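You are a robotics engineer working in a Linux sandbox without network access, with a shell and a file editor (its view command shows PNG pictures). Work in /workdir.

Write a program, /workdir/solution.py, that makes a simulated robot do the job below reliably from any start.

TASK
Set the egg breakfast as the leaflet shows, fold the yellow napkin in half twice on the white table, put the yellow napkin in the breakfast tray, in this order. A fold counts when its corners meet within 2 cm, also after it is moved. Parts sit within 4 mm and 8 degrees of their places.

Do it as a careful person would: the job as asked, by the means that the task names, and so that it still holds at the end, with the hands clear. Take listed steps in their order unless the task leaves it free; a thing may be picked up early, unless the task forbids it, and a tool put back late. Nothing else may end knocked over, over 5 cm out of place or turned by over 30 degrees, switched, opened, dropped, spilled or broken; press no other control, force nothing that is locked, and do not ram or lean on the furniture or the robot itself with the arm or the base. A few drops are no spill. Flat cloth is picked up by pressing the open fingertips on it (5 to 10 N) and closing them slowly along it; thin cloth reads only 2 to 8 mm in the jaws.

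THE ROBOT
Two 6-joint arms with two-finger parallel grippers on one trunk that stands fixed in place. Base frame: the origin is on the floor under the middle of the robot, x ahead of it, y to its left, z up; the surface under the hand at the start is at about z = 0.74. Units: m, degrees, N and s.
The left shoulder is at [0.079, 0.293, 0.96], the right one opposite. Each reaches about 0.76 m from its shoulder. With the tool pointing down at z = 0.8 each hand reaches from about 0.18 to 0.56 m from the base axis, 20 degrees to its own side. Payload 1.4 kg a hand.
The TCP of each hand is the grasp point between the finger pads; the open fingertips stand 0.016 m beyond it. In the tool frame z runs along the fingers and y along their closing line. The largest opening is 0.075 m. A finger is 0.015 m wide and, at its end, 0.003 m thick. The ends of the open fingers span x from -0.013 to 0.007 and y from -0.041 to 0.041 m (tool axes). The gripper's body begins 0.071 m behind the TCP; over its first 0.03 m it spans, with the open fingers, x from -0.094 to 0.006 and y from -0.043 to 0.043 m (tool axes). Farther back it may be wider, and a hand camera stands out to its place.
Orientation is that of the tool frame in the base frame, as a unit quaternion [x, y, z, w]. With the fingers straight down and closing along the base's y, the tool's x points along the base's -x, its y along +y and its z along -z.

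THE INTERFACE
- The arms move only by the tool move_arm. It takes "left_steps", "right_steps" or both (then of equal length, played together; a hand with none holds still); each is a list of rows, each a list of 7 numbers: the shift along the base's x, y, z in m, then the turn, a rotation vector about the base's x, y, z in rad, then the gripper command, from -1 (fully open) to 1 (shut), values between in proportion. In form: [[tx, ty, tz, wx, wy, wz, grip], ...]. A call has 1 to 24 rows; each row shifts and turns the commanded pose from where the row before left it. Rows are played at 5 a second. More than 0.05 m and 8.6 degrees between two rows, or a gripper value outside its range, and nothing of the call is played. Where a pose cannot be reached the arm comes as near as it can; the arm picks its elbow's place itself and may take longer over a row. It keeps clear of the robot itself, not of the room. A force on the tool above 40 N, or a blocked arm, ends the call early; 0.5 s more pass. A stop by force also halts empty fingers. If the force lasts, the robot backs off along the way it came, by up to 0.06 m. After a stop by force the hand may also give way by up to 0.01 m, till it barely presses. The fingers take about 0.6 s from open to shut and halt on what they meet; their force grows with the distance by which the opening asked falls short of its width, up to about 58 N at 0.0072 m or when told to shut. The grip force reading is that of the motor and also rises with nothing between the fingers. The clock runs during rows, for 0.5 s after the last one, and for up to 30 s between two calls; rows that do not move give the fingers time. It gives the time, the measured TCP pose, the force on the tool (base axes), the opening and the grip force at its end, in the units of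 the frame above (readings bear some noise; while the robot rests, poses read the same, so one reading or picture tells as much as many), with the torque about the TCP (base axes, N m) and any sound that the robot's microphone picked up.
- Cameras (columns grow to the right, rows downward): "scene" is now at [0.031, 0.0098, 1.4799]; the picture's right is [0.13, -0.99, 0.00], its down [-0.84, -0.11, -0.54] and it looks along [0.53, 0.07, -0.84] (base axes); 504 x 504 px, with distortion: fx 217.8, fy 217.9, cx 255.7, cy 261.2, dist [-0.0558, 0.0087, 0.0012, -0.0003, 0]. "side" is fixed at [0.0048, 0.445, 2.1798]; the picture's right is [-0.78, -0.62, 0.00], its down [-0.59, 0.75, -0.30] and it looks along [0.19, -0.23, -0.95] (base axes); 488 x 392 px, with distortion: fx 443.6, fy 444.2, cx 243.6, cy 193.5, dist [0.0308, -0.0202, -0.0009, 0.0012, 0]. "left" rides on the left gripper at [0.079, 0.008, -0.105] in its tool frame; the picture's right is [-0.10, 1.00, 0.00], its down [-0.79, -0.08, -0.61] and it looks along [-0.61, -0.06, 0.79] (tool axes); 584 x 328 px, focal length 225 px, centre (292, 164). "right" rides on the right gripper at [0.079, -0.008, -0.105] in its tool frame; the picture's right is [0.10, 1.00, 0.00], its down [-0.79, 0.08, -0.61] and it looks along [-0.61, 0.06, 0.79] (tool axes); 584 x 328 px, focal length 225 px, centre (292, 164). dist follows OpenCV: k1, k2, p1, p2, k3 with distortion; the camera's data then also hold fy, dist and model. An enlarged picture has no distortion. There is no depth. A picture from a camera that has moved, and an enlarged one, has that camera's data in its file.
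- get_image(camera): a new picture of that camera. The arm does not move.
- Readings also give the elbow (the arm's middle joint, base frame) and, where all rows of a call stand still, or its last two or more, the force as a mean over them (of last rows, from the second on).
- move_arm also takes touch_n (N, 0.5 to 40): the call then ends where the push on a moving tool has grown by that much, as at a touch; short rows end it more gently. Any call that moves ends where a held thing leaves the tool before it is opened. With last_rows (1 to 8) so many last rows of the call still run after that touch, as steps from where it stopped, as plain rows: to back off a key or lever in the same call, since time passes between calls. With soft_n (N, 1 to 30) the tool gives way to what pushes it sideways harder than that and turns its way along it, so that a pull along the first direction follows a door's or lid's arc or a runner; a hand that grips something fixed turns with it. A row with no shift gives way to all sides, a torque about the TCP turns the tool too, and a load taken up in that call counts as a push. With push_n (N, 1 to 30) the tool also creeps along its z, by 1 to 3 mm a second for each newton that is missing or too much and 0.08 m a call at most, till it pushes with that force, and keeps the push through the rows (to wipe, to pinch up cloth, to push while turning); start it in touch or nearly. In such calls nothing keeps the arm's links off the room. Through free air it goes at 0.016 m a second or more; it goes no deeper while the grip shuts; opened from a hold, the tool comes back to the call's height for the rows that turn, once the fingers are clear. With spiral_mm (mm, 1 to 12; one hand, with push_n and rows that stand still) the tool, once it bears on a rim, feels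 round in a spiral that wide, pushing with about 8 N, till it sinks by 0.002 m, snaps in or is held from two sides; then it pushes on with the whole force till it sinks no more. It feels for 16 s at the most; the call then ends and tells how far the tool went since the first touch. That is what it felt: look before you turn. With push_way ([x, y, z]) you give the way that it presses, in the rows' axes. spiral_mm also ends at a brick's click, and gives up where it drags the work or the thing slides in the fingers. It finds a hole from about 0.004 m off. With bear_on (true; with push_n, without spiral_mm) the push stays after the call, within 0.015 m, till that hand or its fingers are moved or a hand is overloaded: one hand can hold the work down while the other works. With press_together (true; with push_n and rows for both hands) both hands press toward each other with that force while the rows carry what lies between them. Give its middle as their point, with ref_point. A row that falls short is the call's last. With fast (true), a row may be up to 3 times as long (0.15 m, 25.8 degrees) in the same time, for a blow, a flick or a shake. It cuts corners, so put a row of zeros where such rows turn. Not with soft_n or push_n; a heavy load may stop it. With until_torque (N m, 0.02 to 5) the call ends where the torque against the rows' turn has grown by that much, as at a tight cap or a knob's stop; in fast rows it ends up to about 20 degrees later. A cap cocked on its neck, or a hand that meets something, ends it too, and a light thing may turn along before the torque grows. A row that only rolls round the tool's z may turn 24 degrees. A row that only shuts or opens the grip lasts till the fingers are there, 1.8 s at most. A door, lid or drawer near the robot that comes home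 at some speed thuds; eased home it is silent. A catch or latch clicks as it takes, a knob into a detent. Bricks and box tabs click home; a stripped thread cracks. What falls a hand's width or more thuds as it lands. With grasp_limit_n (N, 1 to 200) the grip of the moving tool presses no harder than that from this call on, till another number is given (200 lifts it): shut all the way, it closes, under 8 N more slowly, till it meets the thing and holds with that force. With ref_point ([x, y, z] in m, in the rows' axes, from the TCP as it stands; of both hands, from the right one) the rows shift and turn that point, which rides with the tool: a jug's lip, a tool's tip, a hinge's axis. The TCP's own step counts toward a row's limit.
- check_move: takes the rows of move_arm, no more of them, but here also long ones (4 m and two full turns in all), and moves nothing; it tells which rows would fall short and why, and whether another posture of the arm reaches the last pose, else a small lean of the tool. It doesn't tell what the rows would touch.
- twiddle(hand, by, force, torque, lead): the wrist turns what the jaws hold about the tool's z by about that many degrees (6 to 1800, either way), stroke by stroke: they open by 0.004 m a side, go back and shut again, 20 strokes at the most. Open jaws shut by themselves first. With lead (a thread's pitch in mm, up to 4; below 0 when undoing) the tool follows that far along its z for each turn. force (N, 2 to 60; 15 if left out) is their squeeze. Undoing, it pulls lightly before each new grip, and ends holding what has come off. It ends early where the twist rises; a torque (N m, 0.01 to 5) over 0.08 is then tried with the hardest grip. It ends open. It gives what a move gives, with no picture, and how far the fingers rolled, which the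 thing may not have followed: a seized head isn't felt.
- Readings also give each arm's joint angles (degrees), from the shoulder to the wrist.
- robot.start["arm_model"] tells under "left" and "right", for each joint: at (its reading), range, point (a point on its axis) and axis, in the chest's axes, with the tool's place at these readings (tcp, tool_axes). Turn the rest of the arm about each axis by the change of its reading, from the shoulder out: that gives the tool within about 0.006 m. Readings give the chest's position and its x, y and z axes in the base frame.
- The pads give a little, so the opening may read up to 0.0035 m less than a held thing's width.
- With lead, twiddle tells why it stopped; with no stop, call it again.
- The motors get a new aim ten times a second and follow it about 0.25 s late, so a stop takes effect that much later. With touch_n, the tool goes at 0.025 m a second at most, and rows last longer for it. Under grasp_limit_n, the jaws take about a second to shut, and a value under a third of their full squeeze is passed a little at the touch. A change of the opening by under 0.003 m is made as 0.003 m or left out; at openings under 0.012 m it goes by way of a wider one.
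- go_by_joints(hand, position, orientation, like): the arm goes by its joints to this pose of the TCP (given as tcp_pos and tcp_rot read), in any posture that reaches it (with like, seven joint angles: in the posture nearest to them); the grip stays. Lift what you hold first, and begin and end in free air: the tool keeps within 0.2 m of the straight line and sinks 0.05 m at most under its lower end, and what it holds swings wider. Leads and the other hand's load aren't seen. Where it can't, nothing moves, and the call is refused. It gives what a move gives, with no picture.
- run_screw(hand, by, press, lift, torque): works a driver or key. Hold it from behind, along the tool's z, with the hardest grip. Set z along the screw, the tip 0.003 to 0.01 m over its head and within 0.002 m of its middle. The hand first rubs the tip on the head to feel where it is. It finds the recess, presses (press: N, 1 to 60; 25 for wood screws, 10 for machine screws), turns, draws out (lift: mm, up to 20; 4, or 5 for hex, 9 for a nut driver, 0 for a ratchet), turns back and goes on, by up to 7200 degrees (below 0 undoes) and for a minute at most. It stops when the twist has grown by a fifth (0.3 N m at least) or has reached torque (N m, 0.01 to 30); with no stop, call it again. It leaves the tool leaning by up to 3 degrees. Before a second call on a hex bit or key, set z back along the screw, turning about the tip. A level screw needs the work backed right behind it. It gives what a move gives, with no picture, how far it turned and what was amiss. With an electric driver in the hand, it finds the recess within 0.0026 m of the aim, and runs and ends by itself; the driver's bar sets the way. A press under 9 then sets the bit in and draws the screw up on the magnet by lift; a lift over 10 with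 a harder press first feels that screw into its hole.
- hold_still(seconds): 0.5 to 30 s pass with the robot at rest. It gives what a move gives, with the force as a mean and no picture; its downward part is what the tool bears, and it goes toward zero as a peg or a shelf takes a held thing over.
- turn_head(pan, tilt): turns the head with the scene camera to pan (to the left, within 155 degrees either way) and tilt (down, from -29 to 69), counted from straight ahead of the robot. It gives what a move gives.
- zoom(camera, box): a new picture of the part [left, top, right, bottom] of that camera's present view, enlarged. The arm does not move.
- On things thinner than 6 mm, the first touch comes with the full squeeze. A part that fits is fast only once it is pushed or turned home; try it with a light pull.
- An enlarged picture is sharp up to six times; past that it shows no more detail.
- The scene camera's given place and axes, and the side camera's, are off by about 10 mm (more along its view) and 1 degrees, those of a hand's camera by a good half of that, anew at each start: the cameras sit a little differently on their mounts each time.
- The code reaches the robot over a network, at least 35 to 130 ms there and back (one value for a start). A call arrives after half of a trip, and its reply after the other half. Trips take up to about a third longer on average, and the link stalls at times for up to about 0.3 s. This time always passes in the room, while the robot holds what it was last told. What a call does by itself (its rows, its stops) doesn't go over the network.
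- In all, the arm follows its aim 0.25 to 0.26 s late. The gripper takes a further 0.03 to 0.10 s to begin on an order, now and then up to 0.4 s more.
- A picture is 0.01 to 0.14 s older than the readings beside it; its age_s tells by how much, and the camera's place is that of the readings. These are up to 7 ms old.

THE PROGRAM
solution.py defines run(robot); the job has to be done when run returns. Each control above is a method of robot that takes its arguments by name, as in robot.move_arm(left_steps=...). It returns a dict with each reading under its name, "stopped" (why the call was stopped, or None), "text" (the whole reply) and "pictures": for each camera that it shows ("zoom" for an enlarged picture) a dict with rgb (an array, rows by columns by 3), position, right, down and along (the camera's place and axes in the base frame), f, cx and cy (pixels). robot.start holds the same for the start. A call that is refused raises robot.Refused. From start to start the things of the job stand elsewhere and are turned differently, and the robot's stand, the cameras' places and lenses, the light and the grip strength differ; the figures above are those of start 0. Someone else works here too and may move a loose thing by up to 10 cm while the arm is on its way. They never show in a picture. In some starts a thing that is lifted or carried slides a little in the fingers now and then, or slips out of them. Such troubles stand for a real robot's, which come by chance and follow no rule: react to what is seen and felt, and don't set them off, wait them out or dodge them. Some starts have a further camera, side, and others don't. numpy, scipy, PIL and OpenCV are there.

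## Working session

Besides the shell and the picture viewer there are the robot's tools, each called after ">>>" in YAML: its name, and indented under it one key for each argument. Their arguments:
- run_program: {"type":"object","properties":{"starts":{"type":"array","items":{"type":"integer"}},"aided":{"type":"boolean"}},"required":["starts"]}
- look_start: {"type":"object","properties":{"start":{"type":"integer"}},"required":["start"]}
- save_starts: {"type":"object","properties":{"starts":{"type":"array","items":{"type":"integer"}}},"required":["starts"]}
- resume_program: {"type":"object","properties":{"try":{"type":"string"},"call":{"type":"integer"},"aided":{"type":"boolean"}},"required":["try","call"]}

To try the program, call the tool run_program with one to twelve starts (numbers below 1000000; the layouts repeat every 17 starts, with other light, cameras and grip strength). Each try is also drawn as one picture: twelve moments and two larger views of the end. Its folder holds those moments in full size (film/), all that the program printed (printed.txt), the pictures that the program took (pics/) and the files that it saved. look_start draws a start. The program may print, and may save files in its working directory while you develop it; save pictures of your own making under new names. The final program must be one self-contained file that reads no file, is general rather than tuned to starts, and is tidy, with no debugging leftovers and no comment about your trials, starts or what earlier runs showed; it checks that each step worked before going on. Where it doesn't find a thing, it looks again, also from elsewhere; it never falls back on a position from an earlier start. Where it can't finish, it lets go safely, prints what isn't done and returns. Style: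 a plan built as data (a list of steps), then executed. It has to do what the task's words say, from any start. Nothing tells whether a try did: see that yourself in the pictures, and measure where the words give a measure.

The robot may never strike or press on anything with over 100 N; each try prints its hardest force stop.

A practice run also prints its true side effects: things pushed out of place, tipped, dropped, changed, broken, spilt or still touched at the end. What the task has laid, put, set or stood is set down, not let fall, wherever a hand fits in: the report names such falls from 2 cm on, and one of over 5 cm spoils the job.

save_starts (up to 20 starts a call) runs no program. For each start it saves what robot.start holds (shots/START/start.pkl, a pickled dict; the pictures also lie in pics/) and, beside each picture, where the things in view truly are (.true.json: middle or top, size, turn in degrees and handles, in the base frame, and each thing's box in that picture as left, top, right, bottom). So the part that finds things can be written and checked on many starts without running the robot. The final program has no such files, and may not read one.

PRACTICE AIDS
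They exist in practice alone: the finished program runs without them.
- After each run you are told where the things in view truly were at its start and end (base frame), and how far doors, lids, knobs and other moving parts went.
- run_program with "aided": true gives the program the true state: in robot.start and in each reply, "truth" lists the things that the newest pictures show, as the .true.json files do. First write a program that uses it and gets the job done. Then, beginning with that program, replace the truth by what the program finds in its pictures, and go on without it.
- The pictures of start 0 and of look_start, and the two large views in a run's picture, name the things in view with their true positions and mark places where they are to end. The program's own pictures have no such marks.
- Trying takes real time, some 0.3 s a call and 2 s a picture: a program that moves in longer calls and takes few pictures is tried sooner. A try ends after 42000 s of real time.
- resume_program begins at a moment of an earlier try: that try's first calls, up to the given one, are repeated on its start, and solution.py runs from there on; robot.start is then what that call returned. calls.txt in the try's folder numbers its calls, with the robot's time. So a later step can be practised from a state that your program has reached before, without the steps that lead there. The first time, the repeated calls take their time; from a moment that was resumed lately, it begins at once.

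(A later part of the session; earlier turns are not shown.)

>>> run_program:
  starts: [1,3,4,5,6,7,8,9,10,13,14,16]
  aided: true

```text
start 1: the program ran to its end; ended at 7 s after 2 calls; force stops 0; side effects: none; picture: runs/019_start1/film.png
truly, at the start (base frame, m): breakfast tray middle [0.444, -0.028, 0.751], turned -95.0 degrees; egg cup middle [0.431, -0.229, 0.765], turned -87.0 degrees; brown boiled egg middle [0.509, -0.293, 0.776], turned -87.0 degrees; egg cup middle [0.434, -0.297, 0.765], turned -87.0 degrees; white boiled egg middle [0.424, -0.413, 0.768], turned 34.0 degrees; salt shaker middle [0.58, -0.22, 0.772], turned -87.0 degrees; pepper shaker middle [0.584, -0.288, 0.772], turned -87.0 degrees; wooden egg spoon middle [0.353, -0.268, 0.756], turned -87.0 degrees; yellow napkin middle [0.444, 0.319, 0.742], its own corners [[0.623, 0.143, 0.74], [0.624, 0.496, 0.74], [0.264, 0.493, 0.74], [0.263, 0.144, 0.74]], 100% lying open; white table top [0.596, -0.19, 0.74], turned 90.0 degrees; breakfast tray top [0.387, -0.024, 0.746], turned -95.0 degrees; egg cup tray middle [0.457, -0.261, 0.748], turned -87.0 degrees
truly, at the end (base frame, m): breakfast tray middle [0.444, -0.028, 0.751], turned -95.0 degrees; egg cup middle [0.431, -0.229, 0.765], turned -87.0 degrees; brown boiled egg middle [0.509, -0.293, 0.776], turned -87.0 degrees; egg cup middle [0.434, -0.297, 0.765], turned -87.0 degrees; white boiled egg middle [0.424, -0.413, 0.768], turned 34.0 degrees; salt shaker middle [0.58, -0.22, 0.772], turned -87.0 degrees; pepper shaker middle [0.584, -0.288, 0.772], turned -87.0 degrees; wooden egg spoon middle [0.353, -0.268, 0.756], turned -87.0 degrees; yellow napkin middle [0.444, 0.319, 0.742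], its own corners [[0.623, 0.143, 0.74], [0.624, 0.496, 0.74], [0.264, 0.493, 0.74], [0.263, 0.144, 0.74]], 100% lying open; white table top [0.596, -0.19, 0.74], turned 90.0 degrees; breakfast tray top [0.387, -0.024, 0.746], turned -95.0 degrees
Traceback (most recent call last):
  File "solution.py", line 885, in run
    try: fn(rec)
         ~~^^^^^
  File "solution.py", line 1318, in run
    robot.say('variant',de,df,H,entry,depth,pitch,slant,wide); c=prepare(robot); leaflet(c); L,R=c.body.arms; now=lambda:corners(robot)
                                                                 ~~~~~~~^^^^^^^
  File "solution.py", line 1114, in prepare
    c=setup(robot,sides); virtual(c); top=robot.truth['white table'][0]['top']; c.near,c.left=top[0]-.34,top[1]+.7
  File "solution.py", line 898, in setup
    p=b.look(None,apply(T,box(-.145,.145,-.2,.2,0,.02)))
  File "solution.py", line 719, in look
    picture = self.body.picture(name, None if around is None else frame(lens, apply(inv(camera), around)))
                                                                  ~~~~~^^^^^^^^^^^^^^^^^^^^^^^^^^^^^^^^^^
TypeError: frame() takes 1 positional argument but 2 were given

start 3: the program ran to its end; ended at 7 s after 2 calls; force stops 0; side effects: none; picture: runs/019_start3/film.png
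truly, at the start (base frame, m): breakfast tray middle [0.502, -0.083, 0.751], turned -82.0 degrees; egg cup middle [0.483, -0.276, 0.765], turned -90.0 degrees; brown boiled egg middle [0.47, -0.344, 0.772], turned -161.0 degrees; egg cup middle [0.489, -0.45, 0.761], turned -88.0 degrees; white boiled egg middle [0.558, -0.276, 0.776], turned -90.0 degrees; salt shaker middle [0.633, -0.276, 0.772], turned -90.0 degrees; pepper shaker middle [0.633, -0.344, 0.772], turned -90.0 degrees; wooden egg spoon middle [0.403, -0.311, 0.756], turned -90.0 degrees; yellow napkin middle [0.484, 0.279, 0.742], its own corners [[0.669, 0.109, 0.74], [0.657, 0.463, 0.74], [0.298, 0.447, 0.74], [0.309, 0.098, 0.74]], 100% lying open; white table top [0.646, -0.24, 0.74], turned 90.0 degrees; breakfast tray top [0.445, -0.091, 0.746], turned -82.0 degrees; egg cup tray middle [0.508, -0.31, 0.748], turned -90.0 degrees
truly, at the end (base frame, m): breakfast tray middle [0.502, -0.083, 0.751], turned -82.0 degrees; egg cup middle [0.483, -0.276, 0.765], turned -90.0 degrees; brown boiled egg middle [0.47, -0.344, 0.772], turned -161.0 degrees; egg cup middle [0.489, -0.45, 0.761], turned -88.0 degrees; white boiled egg middle [0.558, -0.276, 0.776], turned -90.0 degrees; salt shaker middle [0.633, -0.276, 0.772], turned -90.0 degrees; pepper shaker middle [0.633, -0.344, 0.772], turned -90.0 degrees; wooden egg spoon middle [0.403, -0.311, 0.756], turned -90.0 degrees; yellow napkin middle [0.484, 0.279, 0.742], its own corners [[0.669, 0.109, 0.74], [0.657, 0.463, 0.74], [0.298, 0.447, 0.74], [0.309, 0.098, 0.74]], 100% lying open; white table top [0.646, -0.24, 0.74], turned 90.0 degrees; breakfast tray top [0.445, -0.091, 0.746], turned -82.0 degrees
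Traceback (most recent call last):
  File "solution.py", line 885, in run
    try: fn(rec)
         ~~^^^^^
  File "solution.py", line 1318, in run
    robot.say('variant',de,df,H,entry,depth,pitch,slant,wide); c=prepare(robot); leaflet(c); L,R=c.body.arms; now=lambda:corners(robot)
                                                                 ~~~~~~~^^^^^^^
  File "solution.py", line 1114, in prepare
    c=setup(robot,sides); virtual(c); top=robot.truth['white table'][0]['top']; c.near,c.left=top[0]-.34,top[1]+.7
  File "solution.py", line 898, in setup
    p=b.look(None,apply(T,box(-.145,.145,-.2,.2,0,.02)))
  File "solution.py", line 719, in look
    picture = self.body.picture(name, None if around is None else frame(lens, apply(inv(camera), around)))
                                                                  ~~~~~^^^^^^^^^^^^^^^^^^^^^^^^^^^^^^^^^^
TypeError: frame() takes 1 positional argument but 2 were given

start 4: the program ran to its end; ended at 7 s after 2 calls; force stops 0; side effects: none; picture: runs/019_start4/film.png
truly, at the start (base frame, m): breakfast tray middle [0.393, -0.063, 0.751], turned -92.0 degrees; egg cup middle [0.384, -0.296, 0.765], turned 29.0 degrees; brown boiled egg middle [0.45, -0.438, 0.768], turned 110.0 degrees; egg cup middle [0.37, -0.423, 0.761], turned -35.0 degrees; white boiled egg middle [0.461, -0.27, 0.776], turned -89.0 degrees; salt shaker middle [0.536, -0.268, 0.772], turned -89.0 degrees; pepper shaker middle [0.537, -0.336, 0.772], turned -89.0 degrees; wooden egg spoon middle [0.306, -0.308, 0.756], turned -89.0 degrees; yellow napkin middle [0.409, 0.259, 0.742], its own corners [[0.607, 0.104, 0.74], [0.567, 0.456, 0.74], [0.21, 0.412, 0.74], [0.249, 0.064, 0.74]], 100% lying open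; white table top [0.546, -0.24, 0.74], turned 90.0 degrees; breakfast tray top [0.336, -0.061, 0.746], turned -92.0 degrees; egg cup tray middle [0.411, -0.305, 0.748], turned -89.0 degrees
truly, at the end (base frame, m): breakfast tray middle [0.393, -0.063, 0.751], turned -92.0 degrees; egg cup middle [0.384, -0.296, 0.765], turned 29.0 degrees; brown boiled egg middle [0.45, -0.438, 0.768], turned 110.0 degrees; egg cup middle [0.37, -0.423, 0.761], turned -35.0 degrees; white boiled egg middle [0.461, -0.27, 0.776], turned -89.0 degrees; salt shaker middle [0.536, -0.268, 0.772], turned -89.0 degrees; pepper shaker middle [0.537, -0.336, 0.772], turned -89.0 degrees; wooden egg spoon middle [0.306, -0.308, 0.756], turned -89.0 degrees; yellow napkin middle [0.409, 0.259, 0.742], its own corners [[0.607, 0.104, 0.74], [0.567, 0.456, 0.74], [0.21, 0.412, 0.74], [0.249, 0.064, 0.74]], 100% lying open; white table top [0.546, -0.24, 0.74], turned 90.0 degrees; breakfast tray top [0.336, -0.061, 0.746], turned -92.0 degrees
Traceback (most recent call last):
  File "solution.py", line 885, in run
    try: fn(rec)
         ~~^^^^^
  File "solution.py", line 1318, in run
    robot.say('variant',de,df,H,entry,depth,pitch,slant,wide); c=prepare(robot); leaflet(c); L,R=c.body.arms; now=lambda:corners(robot)
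                                                                 ~~~~~~~^^^^^^^
  File "solution.py", line 1114, in prepare
    c=setup(robot,sides); virtual(c); top=robot.truth['white table'][0]['top']; c.near,c.left=top[0]-.34,top[1]+.7
  File "solution.py", line 898, in setup
    p=b.look(None,apply(T,box(-.145,.145,-.2,.2,0,.02)))
  File "solution.py", line 719, in look
    picture = self.body.picture(name, None if around is None else frame(lens, apply(inv(camera), around)))
                                                                  ~~~~~^^^^^^^^^^^^^^^^^^^^^^^^^^^^^^^^^^
TypeError: frame() takes 1 positional argument but 2 were given

start 5: the program ran to its end; ended at 7 s after 2 calls; force stops 0; side effects: none; picture: runs/019_start5/film.png
truly, at the start (base frame, m): breakfast tray middle [0.479, -0.115, 0.751], turned -90.0 degrees; egg cup middle [0.425, -0.315, 0.765], turned -91.0 degrees; brown boiled egg middle [0.51, -0.504, 0.768], turned 26.0 degrees; egg cup middle [0.423, -0.383, 0.765], turned -91.0 degrees; white boiled egg middle [0.5, -0.317, 0.776], turned -91.0 degrees; salt shaker middle [0.575, -0.319, 0.772], turned -91.0 degrees; pepper shaker middle [0.573, -0.387, 0.772], turned -91.0 degrees; wooden egg spoon middle [0.344, -0.348, 0.756], turned -91.0 degrees; yellow napkin middle [0.443, 0.202, 0.742], its own corners [[0.612, 0.016, 0.74], [0.632, 0.369, 0.74], [0.273, 0.386, 0.74], [0.252, 0.038, 0.74]], 100% lying open; white table top [0.596, -0.29, 0.74], turned 90.0 degrees; breakfast tray top [0.421, -0.115, 0.746], turned -90.0 degrees; egg cup tray middle [0.449, -0.35, 0.748], turned -91.0 degrees
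truly, at the end (base frame, m): breakfast tray middle [0.479, -0.115, 0.751], turned -90.0 degrees; egg cup middle [0.425, -0.315, 0.765], turned -91.0 degrees; brown boiled egg middle [0.51, -0.504, 0.768], turned 26.0 degrees; egg cup middle [0.423, -0.383, 0.765], turned -91.0 degrees; white boiled egg middle [0.5, -0.317, 0.776], turned -91.0 degrees; salt shaker middle [0.575, -0.319, 0.772], turned -91.0 degrees; pepper shaker middle [0.573, -0.387, 0.772], turned -91.0 degrees; wooden egg spoon middle [0.344, -0.348, 0.756], turned -91.0 degrees; yellow napkin middle [0.443, 0.202, 0.742], its own corners [[0.612, 0.016, 0.74], [0.632, 0.369, 0.74], [0.273, 0.386, 0.74], [0.252, 0.038, 0.74]], 100% lying open; white table top [0.596, -0.29, 0.74], turned 90.0 degrees; breakfast tray top [0.421, -0.115, 0.746], turned -90.0 degrees
Traceback (most recent call last):
  File "solution.py", line 885, in run
    try: fn(rec)
         ~~^^^^^
  File "solution.py", line 1318, in run
    robot.say('variant',de,df,H,entry,depth,pitch,slant,wide); c=prepare(robot); leaflet(c); L,R=c.body.arms; now=lambda:corners(robot)
                                                                 ~~~~~~~^^^^^^^
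  File "solution.py", line 1114, in prepare
    c=setup(robot,sides); virtual(c); top=robot.truth['white table'][0]['top']; c.near,c.left=top[0]-.34,top[1]+.7
  File "solution.py", line 898, in setup
    p=b.look(None,apply(T,box(-.145,.145,-.2,.2,0,.02)))
  File "solution.py", line 719, in look
    picture = self.body.picture(name, None if around is None else frame(lens, apply(inv(camera), around)))
                                                                  ~~~~~^^^^^^^^^^^^^^^^^^^^^^^^^^^^^^^^^^
TypeError: frame() takes 1 positional argument but 2 were given

start 6: the program ran to its end; ended at 8 s after 2 calls; force stops 0; side effects: none; picture: runs/019_start6/film.png
truly, at the start (base frame, m): breakfast tray middle [0.467, -0.162, 0.751], turned -89.0 degrees; egg cup middle [0.482, -0.537, 0.761], turned -26.0 degrees; brown boiled egg middle [0.508, -0.444, 0.776], turned -90.0 degrees; egg cup middle [0.407, -0.39, 0.765], turned 98.0 degrees; white boiled egg middle [0.407, -0.529, 0.768], turned 108.0 degrees; salt shaker middle [0.583, -0.376, 0.772], turned -90.0 degrees; pepper shaker middle [0.583, -0.444, 0.772], turned -90.0 degrees; wooden egg spoon middle [0.353, -0.41, 0.756], turned -90.0 degrees; yellow napkin middle [0.442, 0.173, 0.742], its own corners [[0.633, 0.011, 0.74], [0.608, 0.363, 0.74], [0.25, 0.334, 0.74], [0.274, -0.014, 0.74]], 100% lying open; white table top [0.596, -0.34, 0.74], turned 90.0 degrees; breakfast tray top [0.409, -0.162, 0.746], turned -89.0 degrees; egg cup tray middle [0.458, -0.41, 0.748], turned -90.0 degrees
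truly, at the end (base frame, m): breakfast tray middle [0.467, -0.162, 0.751], turned -89.0 degrees; egg cup middle [0.482, -0.537, 0.761], turned -26.0 degrees; brown boiled egg middle [0.508, -0.444, 0.776], turned -90.0 degrees; egg cup middle [0.407, -0.39, 0.765], turned 98.0 degrees; white boiled egg middle [0.407, -0.529, 0.768], turned 108.0 degrees; salt shaker middle [0.583, -0.376, 0.772], turned -90.0 degrees; pepper shaker middle [0.583, -0.444, 0.772], turned -90.0 degrees; wooden egg spoon middle [0.353, -0.41, 0.756], turned -90.0 degrees; yellow napkin middle [0.442, 0.173, 0.742], its own corners [[0.633, 0.011, 0.74], [0.608, 0.363, 0.74], [0.25, 0.334, 0.74], [0.274, -0.014, 0.74]], 100% lying open; white table top [0.596, -0.34, 0.74], turned 90.0 degrees; breakfast tray top [0.409, -0.162, 0.746], turned -89.0 degrees; egg cup tray middle [0.458, -0.41, 0.748], turned -90.0 degrees
Traceback (most recent call last):
  File "solution.py", line 885, in run
    try: fn(rec)
         ~~^^^^^
  File "solution.py", line 1318, in run
    robot.say('variant',de,df,H,entry,depth,pitch,slant,wide); c=prepare(robot); leaflet(c); L,R=c.body.arms; now=lambda:corners(robot)
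                                                                 ~~~~~~~^^^^^^^
  File "solution.py", line 1114, in prepare
    c=setup(robot,sides); virtual(c); top=robot.truth['white table'][0]['top']; c.near,c.left=top[0]-.34,top[1]+.7
  File "solution.py", line 898, in setup
    p=b.look(None,apply(T,box(-.145,.145,-.2,.2,0,.02)))
  File "solution.py", line 719, in look
    picture = self.body.picture(name, None if around is None else frame(lens, apply(inv(camera), around)))
                                                                  ~~~~~^^^^^^^^^^^^^^^^^^^^^^^^^^^^^^^^^^
TypeError: frame() takes 1 positional argument but 2 were given

start 7: the program ran to its end; ended at 7 s after 2 calls; force stops 0; side effects: none; picture: runs/019_start7/film.png
truly, at the start (base frame, m): breakfast tray middle [0.455, -0.119, 0.751], turned -85.0 degrees; egg cup middle [0.497, -0.467, 0.761], turned 11.0 degrees; brown boiled egg middle [0.508, -0.394, 0.776], turned -90.0 degrees; egg cup middle [0.425, -0.366, 0.765], turned 97.0 degrees; white boiled egg middle [0.508, -0.326, 0.776], turned -90.0 degrees; salt shaker middle [0.583, -0.326, 0.772], turned -90.0 degrees; pepper shaker middle [0.583, -0.394, 0.772], turned -90.0 degrees; wooden egg spoon middle [0.353, -0.361, 0.756], turned -90.0 degrees; yellow napkin middle [0.462, 0.224, 0.742], its own corners [[0.63, 0.038, 0.74], [0.651, 0.391, 0.74], [0.292, 0.408, 0.74], [0.271, 0.06, 0.74]], 100% lying open; white table top [0.596, -0.29, 0.74], turned 90.0 degrees; breakfast tray top [0.398, -0.124, 0.746], turned -85.0 degrees; egg cup tray middle [0.458, -0.36, 0.748], turned -90.0 degrees
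truly, at the end (base frame, m): breakfast tray middle [0.455, -0.119, 0.751], turned -85.0 degrees; egg cup middle [0.497, -0.467, 0.761], turned 11.0 degrees; brown boiled egg middle [0.508, -0.394, 0.776], turned -90.0 degrees; egg cup middle [0.425, -0.366, 0.765], turned 97.0 degrees; white boiled egg middle [0.508, -0.326, 0.776], turned -90.0 degrees; salt shaker middle [0.583, -0.326, 0.772], turned -90.0 degrees; pepper shaker middle [0.583, -0.394, 0.772], turned -90.0 degrees; wooden egg spoon middle [0.353, -0.361, 0.756], turned -90.0 degrees; yellow napkin middle [0.462, 0.224, 0.742], its own corners [[0.63, 0.038, 0.74], [0.651, 0.391, 0.74], [0.292, 0.408, 0.74], [0.271, 0.06, 0.74]], 100% lying open; white table top [0.596, -0.29, 0.74], turned 90.0 degrees; breakfast tray top [0.398, -0.124, 0.746], turned -85.0 degrees
Traceback (most recent call last):
  File "solution.py", line 885, in run
    try: fn(rec)
         ~~^^^^^
  File "solution.py", line 1318, in run
    robot.say('variant',de,df,H,entry,depth,pitch,slant,wide); c=prepare(robot); leaflet(c); L,R=c.body.arms; now=lambda:corners(robot)
                                                                 ~~~~~~~^^^^^^^
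  File "solution.py", line 1114, in prepare
    c=setup(robot,sides); virtual(c); top=robot.truth['white table'][0]['top']; c.near,c.left=top[0]-.34,top[1]+.7
  File "solution.py", line 898, in setup
    p=b.look(None,apply(T,box(-.145,.145,-.2,.2,0,.02)))
  File "solution.py", line 719, in look
    picture = self.body.picture(name, None if around is None else frame(lens, apply(inv(camera), around)))
                                                                  ~~~~~^^^^^^^^^^^^^^^^^^^^^^^^^^^^^^^^^^
TypeError: frame() takes 1 positional argument but 2 were given

start 8: the program ran to its end; ended at 7 s after 2 calls; force stops 0; side effects: none; picture: runs/019_start8/film.png
truly, at the start (base frame, m): breakfast tray middle [0.491, -0.028, 0.751], turned -93.0 degrees; egg cup middle [0.416, -0.246, 0.765], turned -81.0 degrees; brown boiled egg middle [0.512, -0.378, 0.763], turned 29.0 degrees; egg cup middle [0.426, -0.313, 0.765], turned -81.0 degrees; white boiled egg middle [0.49, -0.234, 0.776], turned -81.0 degrees; salt shaker middle [0.564, -0.223, 0.772], turned -81.0 degrees; pepper shaker middle [0.574, -0.29, 0.772], turned -81.0 degrees; wooden egg spoon middle [0.342, -0.292, 0.756], turned -81.0 degrees; yellow napkin middle [0.48, 0.325, 0.742], its own corners [[0.667, 0.157, 0.74], [0.651, 0.511, 0.74], [0.292, 0.491, 0.74], [0.307, 0.142, 0.74]], 100% lying open; white table top [0.596, -0.19, 0.74], turned 90.0 degrees; breakfast tray top [0.434, -0.024, 0.746], turned -93.0 degrees; egg cup tray middle [0.445, -0.276, 0.748], turned -81.0 degrees
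truly, at the end (base frame, m): breakfast tray middle [0.491, -0.028, 0.751], turned -93.0 degrees; egg cup middle [0.416, -0.246, 0.765], turned -81.0 degrees; brown boiled egg middle [0.512, -0.378, 0.763], turned 29.0 degrees; egg cup middle [0.426, -0.313, 0.765], turned -81.0 degrees; white boiled egg middle [0.49, -0.234, 0.776], turned -81.0 degrees; salt shaker middle [0.564, -0.223, 0.772], turned -81.0 degrees; pepper shaker middle [0.574, -0.29, 0.772], turned -81.0 degrees; wooden egg spoon middle [0.342, -0.292, 0.756], turned -81.0 degrees; yellow napkin middle [0.48, 0.325, 0.742], its own corners [[0.667, 0.157, 0.74], [0.651, 0.511, 0.74], [0.292, 0.491, 0.74], [0.307, 0.142, 0.74]], 100% lying open; white table top [0.596, -0.19, 0.74], turned 90.0 degrees; breakfast tray top [0.434, -0.024, 0.746], turned -93.0 degrees
Traceback (most recent call last):
  File "solution.py", line 885, in run
    try: fn(rec)
         ~~^^^^^
  File "solution.py", line 1318, in run
    robot.say('variant',de,df,H,entry,depth,pitch,slant,wide); c=prepare(robot); leaflet(c); L,R=c.body.arms; now=lambda:corners(robot)
                                                                 ~~~~~~~^^^^^^^
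  File "solution.py", line 1114, in prepare
    c=setup(robot,sides); virtual(c); top=robot.truth['white table'][0]['top']; c.near,c.left=top[0]-.34,top[1]+.7
  File "solution.py", line 898, in setup
    p=b.look(None,apply(T,box(-.145,.145,-.2,.2,0,.02)))
  File "solution.py", line 719, in look
    picture = self.body.picture(name, None if around is None else frame(lens, apply(inv(camera), around)))
                                                                  ~~~~~^^^^^^^^^^^^^^^^^^^^^^^^^^^^^^^^^^
TypeError: frame() takes 1 positional argument but 2 were given

start 9: the program ran to its end; ended at 7 s after 2 calls; force stops 0; side effects: none; picture: runs/019_start9/film.png
truly, at the start (base frame, m): breakfast tray middle [0.526, -0.123, 0.751], turned -92.0 degrees; egg cup middle [0.513, -0.317, 0.765], turned -172.0 degrees; brown boiled egg middle [0.451, -0.481, 0.768], turned -64.0 degrees; egg cup middle [0.496, -0.393, 0.765], turned -89.0 degrees; white boiled egg middle [0.549, -0.484, 0.768], turned -4.0 degrees; salt shaker middle [0.645, -0.323, 0.772], turned -89.0 degrees; pepper shaker middle [0.646, -0.391, 0.772], turned -89.0 degrees; wooden egg spoon middle [0.416, -0.36, 0.756], turned -89.0 degrees; yellow napkin middle [0.529, 0.217, 0.742], its own corners [[0.695, 0.029, 0.74], [0.72, 0.382, 0.74], [0.361, 0.403, 0.74], [0.336, 0.055, 0.74]], 100% lying open; white table top [0.646, -0.29, 0.74], turned 90.0 degrees; breakfast tray top [0.469, -0.121, 0.746], turned -92.0 degrees; egg cup tray middle [0.521, -0.359, 0.748], turned -89.0 degrees
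truly, at the end (base frame, m): breakfast tray middle [0.526, -0.123, 0.751], turned -92.0 degrees; egg cup middle [0.513, -0.317, 0.765], turned -172.0 degrees; brown boiled egg middle [0.451, -0.481, 0.768], turned -64.0 degrees; egg cup middle [0.496, -0.393, 0.765], turned -89.0 degrees; white boiled egg middle [0.549, -0.484, 0.768], turned -4.0 degrees; salt shaker middle [0.645, -0.323, 0.772], turned -89.0 degrees; pepper shaker middle [0.646, -0.391, 0.772], turned -89.0 degrees; wooden egg spoon middle [0.416, -0.36, 0.756], turned -89.0 degrees; yellow napkin middle [0.529, 0.217, 0.742], its own corners [[0.695, 0.029, 0.74], [0.72, 0.382, 0.74], [0.361, 0.403, 0.74], [0.336, 0.055, 0.74]], 100% lying open; white table top [0.646, -0.29, 0.74], turned 90.0 degrees; breakfast tray top [0.469, -0.121, 0.746], turned -92.0 degrees
Traceback (most recent call last):
  File "solution.py", line 885, in run
    try: fn(rec)
         ~~^^^^^
  File "solution.py", line 1318, in run
    robot.say('variant',de,df,H,entry,depth,pitch,slant,wide); c=prepare(robot); leaflet(c); L,R=c.body.arms; now=lambda:corners(robot)
                                                                 ~~~~~~~^^^^^^^
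  File "solution.py", line 1114, in prepare
    c=setup(robot,sides); virtual(c); top=robot.truth['white table'][0]['top']; c.near,c.left=top[0]-.34,top[1]+.7
  File "solution.py", line 898, in setup
    p=b.look(None,apply(T,box(-.145,.145,-.2,.2,0,.02)))
  File "solution.py", line 719, in look
    picture = self.body.picture(name, None if around is None else frame(lens, apply(inv(camera), around)))
                                                                  ~~~~~^^^^^^^^^^^^^^^^^^^^^^^^^^^^^^^^^^
TypeError: frame() takes 1 positional argument but 2 were given

start 10: the program ran to its end; ended at 8 s after 2 calls; force stops 0; side effects: none; picture: runs/019_start10/film.png
truly, at the start (base frame, m): breakfast tray middle [0.525, -0.217, 0.751], turned -93.0 degrees; egg cup middle [0.482, -0.416, 0.765], turned -89.0 degrees; brown boiled egg middle [0.56, -0.586, 0.768], turned 35.0 degrees; egg cup middle [0.452, -0.602, 0.761], turned 121.0 degrees; white boiled egg middle [0.512, -0.474, 0.772], turned -4.0 degrees; salt shaker middle [0.632, -0.412, 0.772], turned -89.0 degrees; pepper shaker middle [0.634, -0.48, 0.772], turned -89.0 degrees; wooden egg spoon middle [0.403, -0.453, 0.756], turned -89.0 degrees; yellow napkin middle [0.523, 0.124, 0.742], its own corners [[0.702, -0.053, 0.74], [0.703, 0.3, 0.74], [0.343, 0.298, 0.74], [0.342, -0.052, 0.74]], 100% lying open; white table top [0.646, -0.39, 0.74], turned 90.0 degrees; breakfast tray top [0.467, -0.214, 0.746], turned -93.0 degrees; egg cup tray middle [0.508, -0.449, 0.748], turned -89.0 degrees
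truly, at the end (base frame, m): breakfast tray middle [0.525, -0.217, 0.751], turned -93.0 degrees; egg cup middle [0.482, -0.416, 0.765], turned -89.0 degrees; brown boiled egg middle [0.56, -0.586, 0.768], turned 35.0 degrees; egg cup middle [0.452, -0.602, 0.761], turned 121.0 degrees; white boiled egg middle [0.512, -0.474, 0.772], turned -4.0 degrees; salt shaker middle [0.632, -0.412, 0.772], turned -89.0 degrees; pepper shaker middle [0.634, -0.48, 0.772], turned -89.0 degrees; wooden egg spoon middle [0.403, -0.453, 0.756], turned -89.0 degrees; yellow napkin middle [0.523, 0.124, 0.742], its own corners [[0.702, -0.053, 0.74], [0.703, 0.3, 0.74], [0.343, 0.298, 0.74], [0.342, -0.052, 0.74]], 100% lying open; white table top [0.646, -0.39, 0.74], turned 90.0 degrees; breakfast tray top [0.467, -0.214, 0.746], turned -93.0 degrees
Traceback (most recent call last):
  File "solution.py", line 885, in run
    try: fn(rec)
         ~~^^^^^
  File "solution.py", line 1318, in run
    robot.say('variant',de,df,H,entry,depth,pitch,slant,wide); c=prepare(robot); leaflet(c); L,R=c.body.arms; now=lambda:corners(robot)
                                                                 ~~~~~~~^^^^^^^
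  File "solution.py", line 1114, in prepare
    c=setup(robot,sides); virtual(c); top=robot.truth['white table'][0]['top']; c.near,c.left=top[0]-.34,top[1]+.7
  File "solution.py", line 898, in setup
    p=b.look(None,apply(T,box(-.145,.145,-.2,.2,0,.02)))
  File "solution.py", line 719, in look
    picture = self.body.picture(name, None if around is None else frame(lens, apply(inv(camera), around)))
                                                                  ~~~~~^^^^^^^^^^^^^^^^^^^^^^^^^^^^^^^^^^
TypeError: frame() takes 1 positional argument but 2 were given

start 13: the program ran to its end; ended at 6 s after 1 calls; force stops 0; side effects: none; picture: runs/019_start13/film.png
truly, at the start (base frame, m): breakfast tray middle [0.41, -0.108, 0.751], turned 92.0 degrees; egg cup middle [0.356, -0.319, 0.765], turned -115.0 degrees; brown boiled egg middle [0.384, -0.514, 0.768], turned 157.0 degrees; egg cup middle [0.456, -0.465, 0.761], turned 6.0 degrees; white boiled egg middle [0.454, -0.322, 0.776], turned -92.0 degrees; salt shaker middle [0.529, -0.324, 0.772], turned -92.0 degrees; pepper shaker middle [0.527, -0.392, 0.772], turned -92.0 degrees; wooden egg spoon middle [0.298, -0.351, 0.756], turned -92.0 degrees; yellow napkin middle [0.421, 0.199, 0.742], its own corners [[0.6, 0.023, 0.74], [0.601, 0.376, 0.74], [0.24, 0.373, 0.74], [0.24, 0.024, 0.74]], 100% lying open; white table top [0.546, -0.29, 0.74], turned 90.0 degrees; breakfast tray top [0.467, -0.106, 0.746], turned 92.0 degrees; egg cup tray middle [0.403, -0.354, 0.748], turned -92.0 degrees; leaflet middle [0.738, -0.011, 0.873], turned -99.0 degrees
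truly, at the end (base frame, m): breakfast tray middle [0.41, -0.108, 0.751], turned 92.0 degrees; egg cup middle [0.356, -0.319, 0.765], turned -115.0 degrees; brown boiled egg middle [0.384, -0.514, 0.768], turned 157.0 degrees; egg cup middle [0.456, -0.465, 0.761], turned 6.0 degrees; white boiled egg middle [0.454, -0.322, 0.776], turned -92.0 degrees; salt shaker middle [0.529, -0.324, 0.772], turned -92.0 degrees; pepper shaker middle [0.527, -0.392, 0.772], turned -92.0 degrees; wooden egg spoon middle [0.298, -0.351, 0.756], turned -92.0 degrees; yellow napkin middle [0.421, 0.199, 0.742], its own corners [[0.6, 0.023, 0.74], [0.601, 0.376, 0.74], [0.24, 0.373, 0.74], [0.24, 0.024, 0.74]], 100% lying open; white table top [0.546, -0.29, 0.74], turned 90.0 degrees; breakfast tray top [0.467, -0.106, 0.746], turned 92.0 degrees; egg cup tray middle [0.403, -0.354, 0.748], turned -92.0 degrees
Traceback (most recent call last):
  File "solution.py", line 885, in run
    try: fn(rec)
         ~~^^^^^
  File "solution.py", line 1318, in run
    robot.say('variant',de,df,H,entry,depth,pitch,slant,wide); c=prepare(robot); leaflet(c); L,R=c.body.arms; now=lambda:corners(robot)
                                                                 ~~~~~~~^^^^^^^
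  File "solution.py", line 1114, in prepare
    c=setup(robot,sides); virtual(c); top=robot.truth['white table'][0]['top']; c.near,c.left=top[0]-.34,top[1]+.7
  File "solution.py", line 898, in setup
    p=b.look(None,apply(T,box(-.145,.145,-.2,.2,0,.02)))
  File "solution.py", line 719, in look
    picture = self.body.picture(name, None if around is None else frame(lens, apply(inv(camera), around)))
                                                                  ~~~~~^^^^^^^^^^^^^^^^^^^^^^^^^^^^^^^^^^
TypeError: frame() takes 1 positional argument but 2 were given

start 14: the program ran to its end; ended at 7 s after 2 calls; force stops 0; side effects: none; picture: runs/019_start14/film.png
truly, at the start (base frame, m): breakfast tray middle [0.477, -0.071, 0.751], turned 92.0 degrees; egg cup middle [0.405, -0.352, 0.765], turned 90.0 degrees; brown boiled egg middle [0.398, -0.307, 0.765], turned 53.0 degrees; egg cup middle [0.5, -0.441, 0.761], turned 12.0 degrees; white boiled egg middle [0.428, -0.456, 0.768], turned -26.0 degrees; salt shaker middle [0.583, -0.276, 0.772], turned -90.0 degrees; pepper shaker middle [0.583, -0.344, 0.772], turned -90.0 degrees; wooden egg spoon middle [0.353, -0.311, 0.756], turned -90.0 degrees; yellow napkin middle [0.471, 0.249, 0.742], its own corners [[0.65, 0.073, 0.74], [0.651, 0.426, 0.74], [0.29, 0.423, 0.74], [0.29, 0.074, 0.74]], 100% lying open; white table top [0.596, -0.24, 0.74], turned 90.0 degrees; breakfast tray top [0.535, -0.069, 0.746], turned 92.0 degrees; egg cup tray middle [0.458, -0.31, 0.748], turned -90.0 degrees
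truly, at the end (base frame, m): breakfast tray middle [0.477, -0.071, 0.751], turned 92.0 degrees; egg cup middle [0.405, -0.352, 0.765], turned 90.0 degrees; brown boiled egg middle [0.398, -0.307, 0.765], turned 53.0 degrees; egg cup middle [0.5, -0.441, 0.761], turned 12.0 degrees; white boiled egg middle [0.428, -0.456, 0.768], turned -26.0 degrees; salt shaker middle [0.583, -0.276, 0.772], turned -90.0 degrees; pepper shaker middle [0.583, -0.344, 0.772], turned -90.0 degrees; wooden egg spoon middle [0.353, -0.311, 0.756], turned -90.0 degrees; yellow napkin middle [0.471, 0.249, 0.742], its own corners [[0.65, 0.073, 0.74], [0.651, 0.426, 0.74], [0.29, 0.423, 0.74], [0.29, 0.074, 0.74]], 100% lying open; white table top [0.596, -0.24, 0.74], turned 90.0 degrees; breakfast tray top [0.535, -0.069, 0.746], turned 92.0 degrees
Traceback (most recent call last):
  File "solution.py", line 885, in run
    try: fn(rec)
         ~~^^^^^
  File "solution.py", line 1318, in run
    robot.say('variant',de,df,H,entry,depth,pitch,slant,wide); c=prepare(robot); leaflet(c); L,R=c.body.arms; now=lambda:corners(robot)
                                                                 ~~~~~~~^^^^^^^
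  File "solution.py", line 1114, in prepare
    c=setup(robot,sides); virtual(c); top=robot.truth['white table'][0]['top']; c.near,c.left=top[0]-.34,top[1]+.7
  File "solution.py", line 898, in setup
    p=b.look(None,apply(T,box(-.145,.145,-.2,.2,0,.02)))
  File "solution.py", line 719, in look
    picture = self.body.picture(name, None if around is None else frame(lens, apply(inv(camera), around)))
                                                                  ~~~~~^^^^^^^^^^^^^^^^^^^^^^^^^^^^^^^^^^
TypeError: frame() takes 1 positional argument but 2 were given

start 16: the program ran to its end; ended at 7 s after 2 calls; force stops 0; side effects: none; picture: runs/019_start16/film.png
truly, at the start (base frame, m): breakfast tray middle [0.495, -0.242, 0.751], turned -92.0 degrees; egg cup middle [0.439, -0.506, 0.765], turned 89.0 degrees; brown boiled egg middle [0.508, -0.494, 0.776], turned -90.0 degrees; egg cup middle [0.478, -0.614, 0.761], turned 131.0 degrees; white boiled egg middle [0.508, -0.426, 0.776], turned -90.0 degrees; salt shaker middle [0.583, -0.426, 0.772], turned -90.0 degrees; pepper shaker middle [0.583, -0.494, 0.772], turned -90.0 degrees; wooden egg spoon middle [0.353, -0.461, 0.756], turned -90.0 degrees; yellow napkin middle [0.473, 0.112, 0.742], its own corners [[0.623, -0.089, 0.74], [0.678, 0.26, 0.74], [0.321, 0.312, 0.74], [0.267, -0.033, 0.74]], 100% lying open; white table top [0.596, -0.39, 0.74], turned 90.0 degrees; breakfast tray top [0.437, -0.24, 0.746], turned -92.0 degrees; egg cup tray middle [0.458, -0.46, 0.748], turned -90.0 degrees
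truly, at the end (base frame, m): breakfast tray middle [0.495, -0.242, 0.751], turned -92.0 degrees; egg cup middle [0.439, -0.506, 0.765], turned 89.0 degrees; brown boiled egg middle [0.508, -0.494, 0.776], turned -90.0 degrees; egg cup middle [0.478, -0.614, 0.761], turned 131.0 degrees; white boiled egg middle [0.508, -0.426, 0.776], turned -90.0 degrees; salt shaker middle [0.583, -0.426, 0.772], turned -90.0 degrees; pepper shaker middle [0.583, -0.494, 0.772], turned -90.0 degrees; wooden egg spoon middle [0.353, -0.461, 0.756], turned -90.0 degrees; yellow napkin middle [0.473, 0.112, 0.742], its own corners [[0.623, -0.089, 0.74], [0.678, 0.26, 0.74], [0.321, 0.312, 0.74], [0.267, -0.033, 0.74]], 100% lying open; white table top [0.596, -0.39, 0.74], turned 90.0 degrees; breakfast tray top [0.437, -0.24, 0.746], turned -92.0 degrees; egg cup tray middle [0.458, -0.46, 0.748], turned -90.0 degrees
Traceback (most recent call last):
  File "solution.py", line 885, in run
    try: fn(rec)
         ~~^^^^^
  File "solution.py", line 1318, in run
    robot.say('variant',de,df,H,entry,depth,pitch,slant,wide); c=prepare(robot); leaflet(c); L,R=c.body.arms; now=lambda:corners(robot)
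                                                                 ~~~~~~~^^^^^^^
  File "solution.py", line 1114, in prepare
    c=setup(robot,sides); virtual(c); top=robot.truth['white table'][0]['top']; c.near,c.left=top[0]-.34,top[1]+.7
  File "solution.py", line 898, in setup
    p=b.look(None,apply(T,box(-.145,.145,-.2,.2,0,.02)))
  File "solution.py", line 719, in look
    picture = self.body.picture(name, None if around is None else frame(lens, apply(inv(camera), around)))
                                                                  ~~~~~^^^^^^^^^^^^^^^^^^^^^^^^^^^^^^^^^^
TypeError: frame() takes 1 positional argument but 2 were given
```

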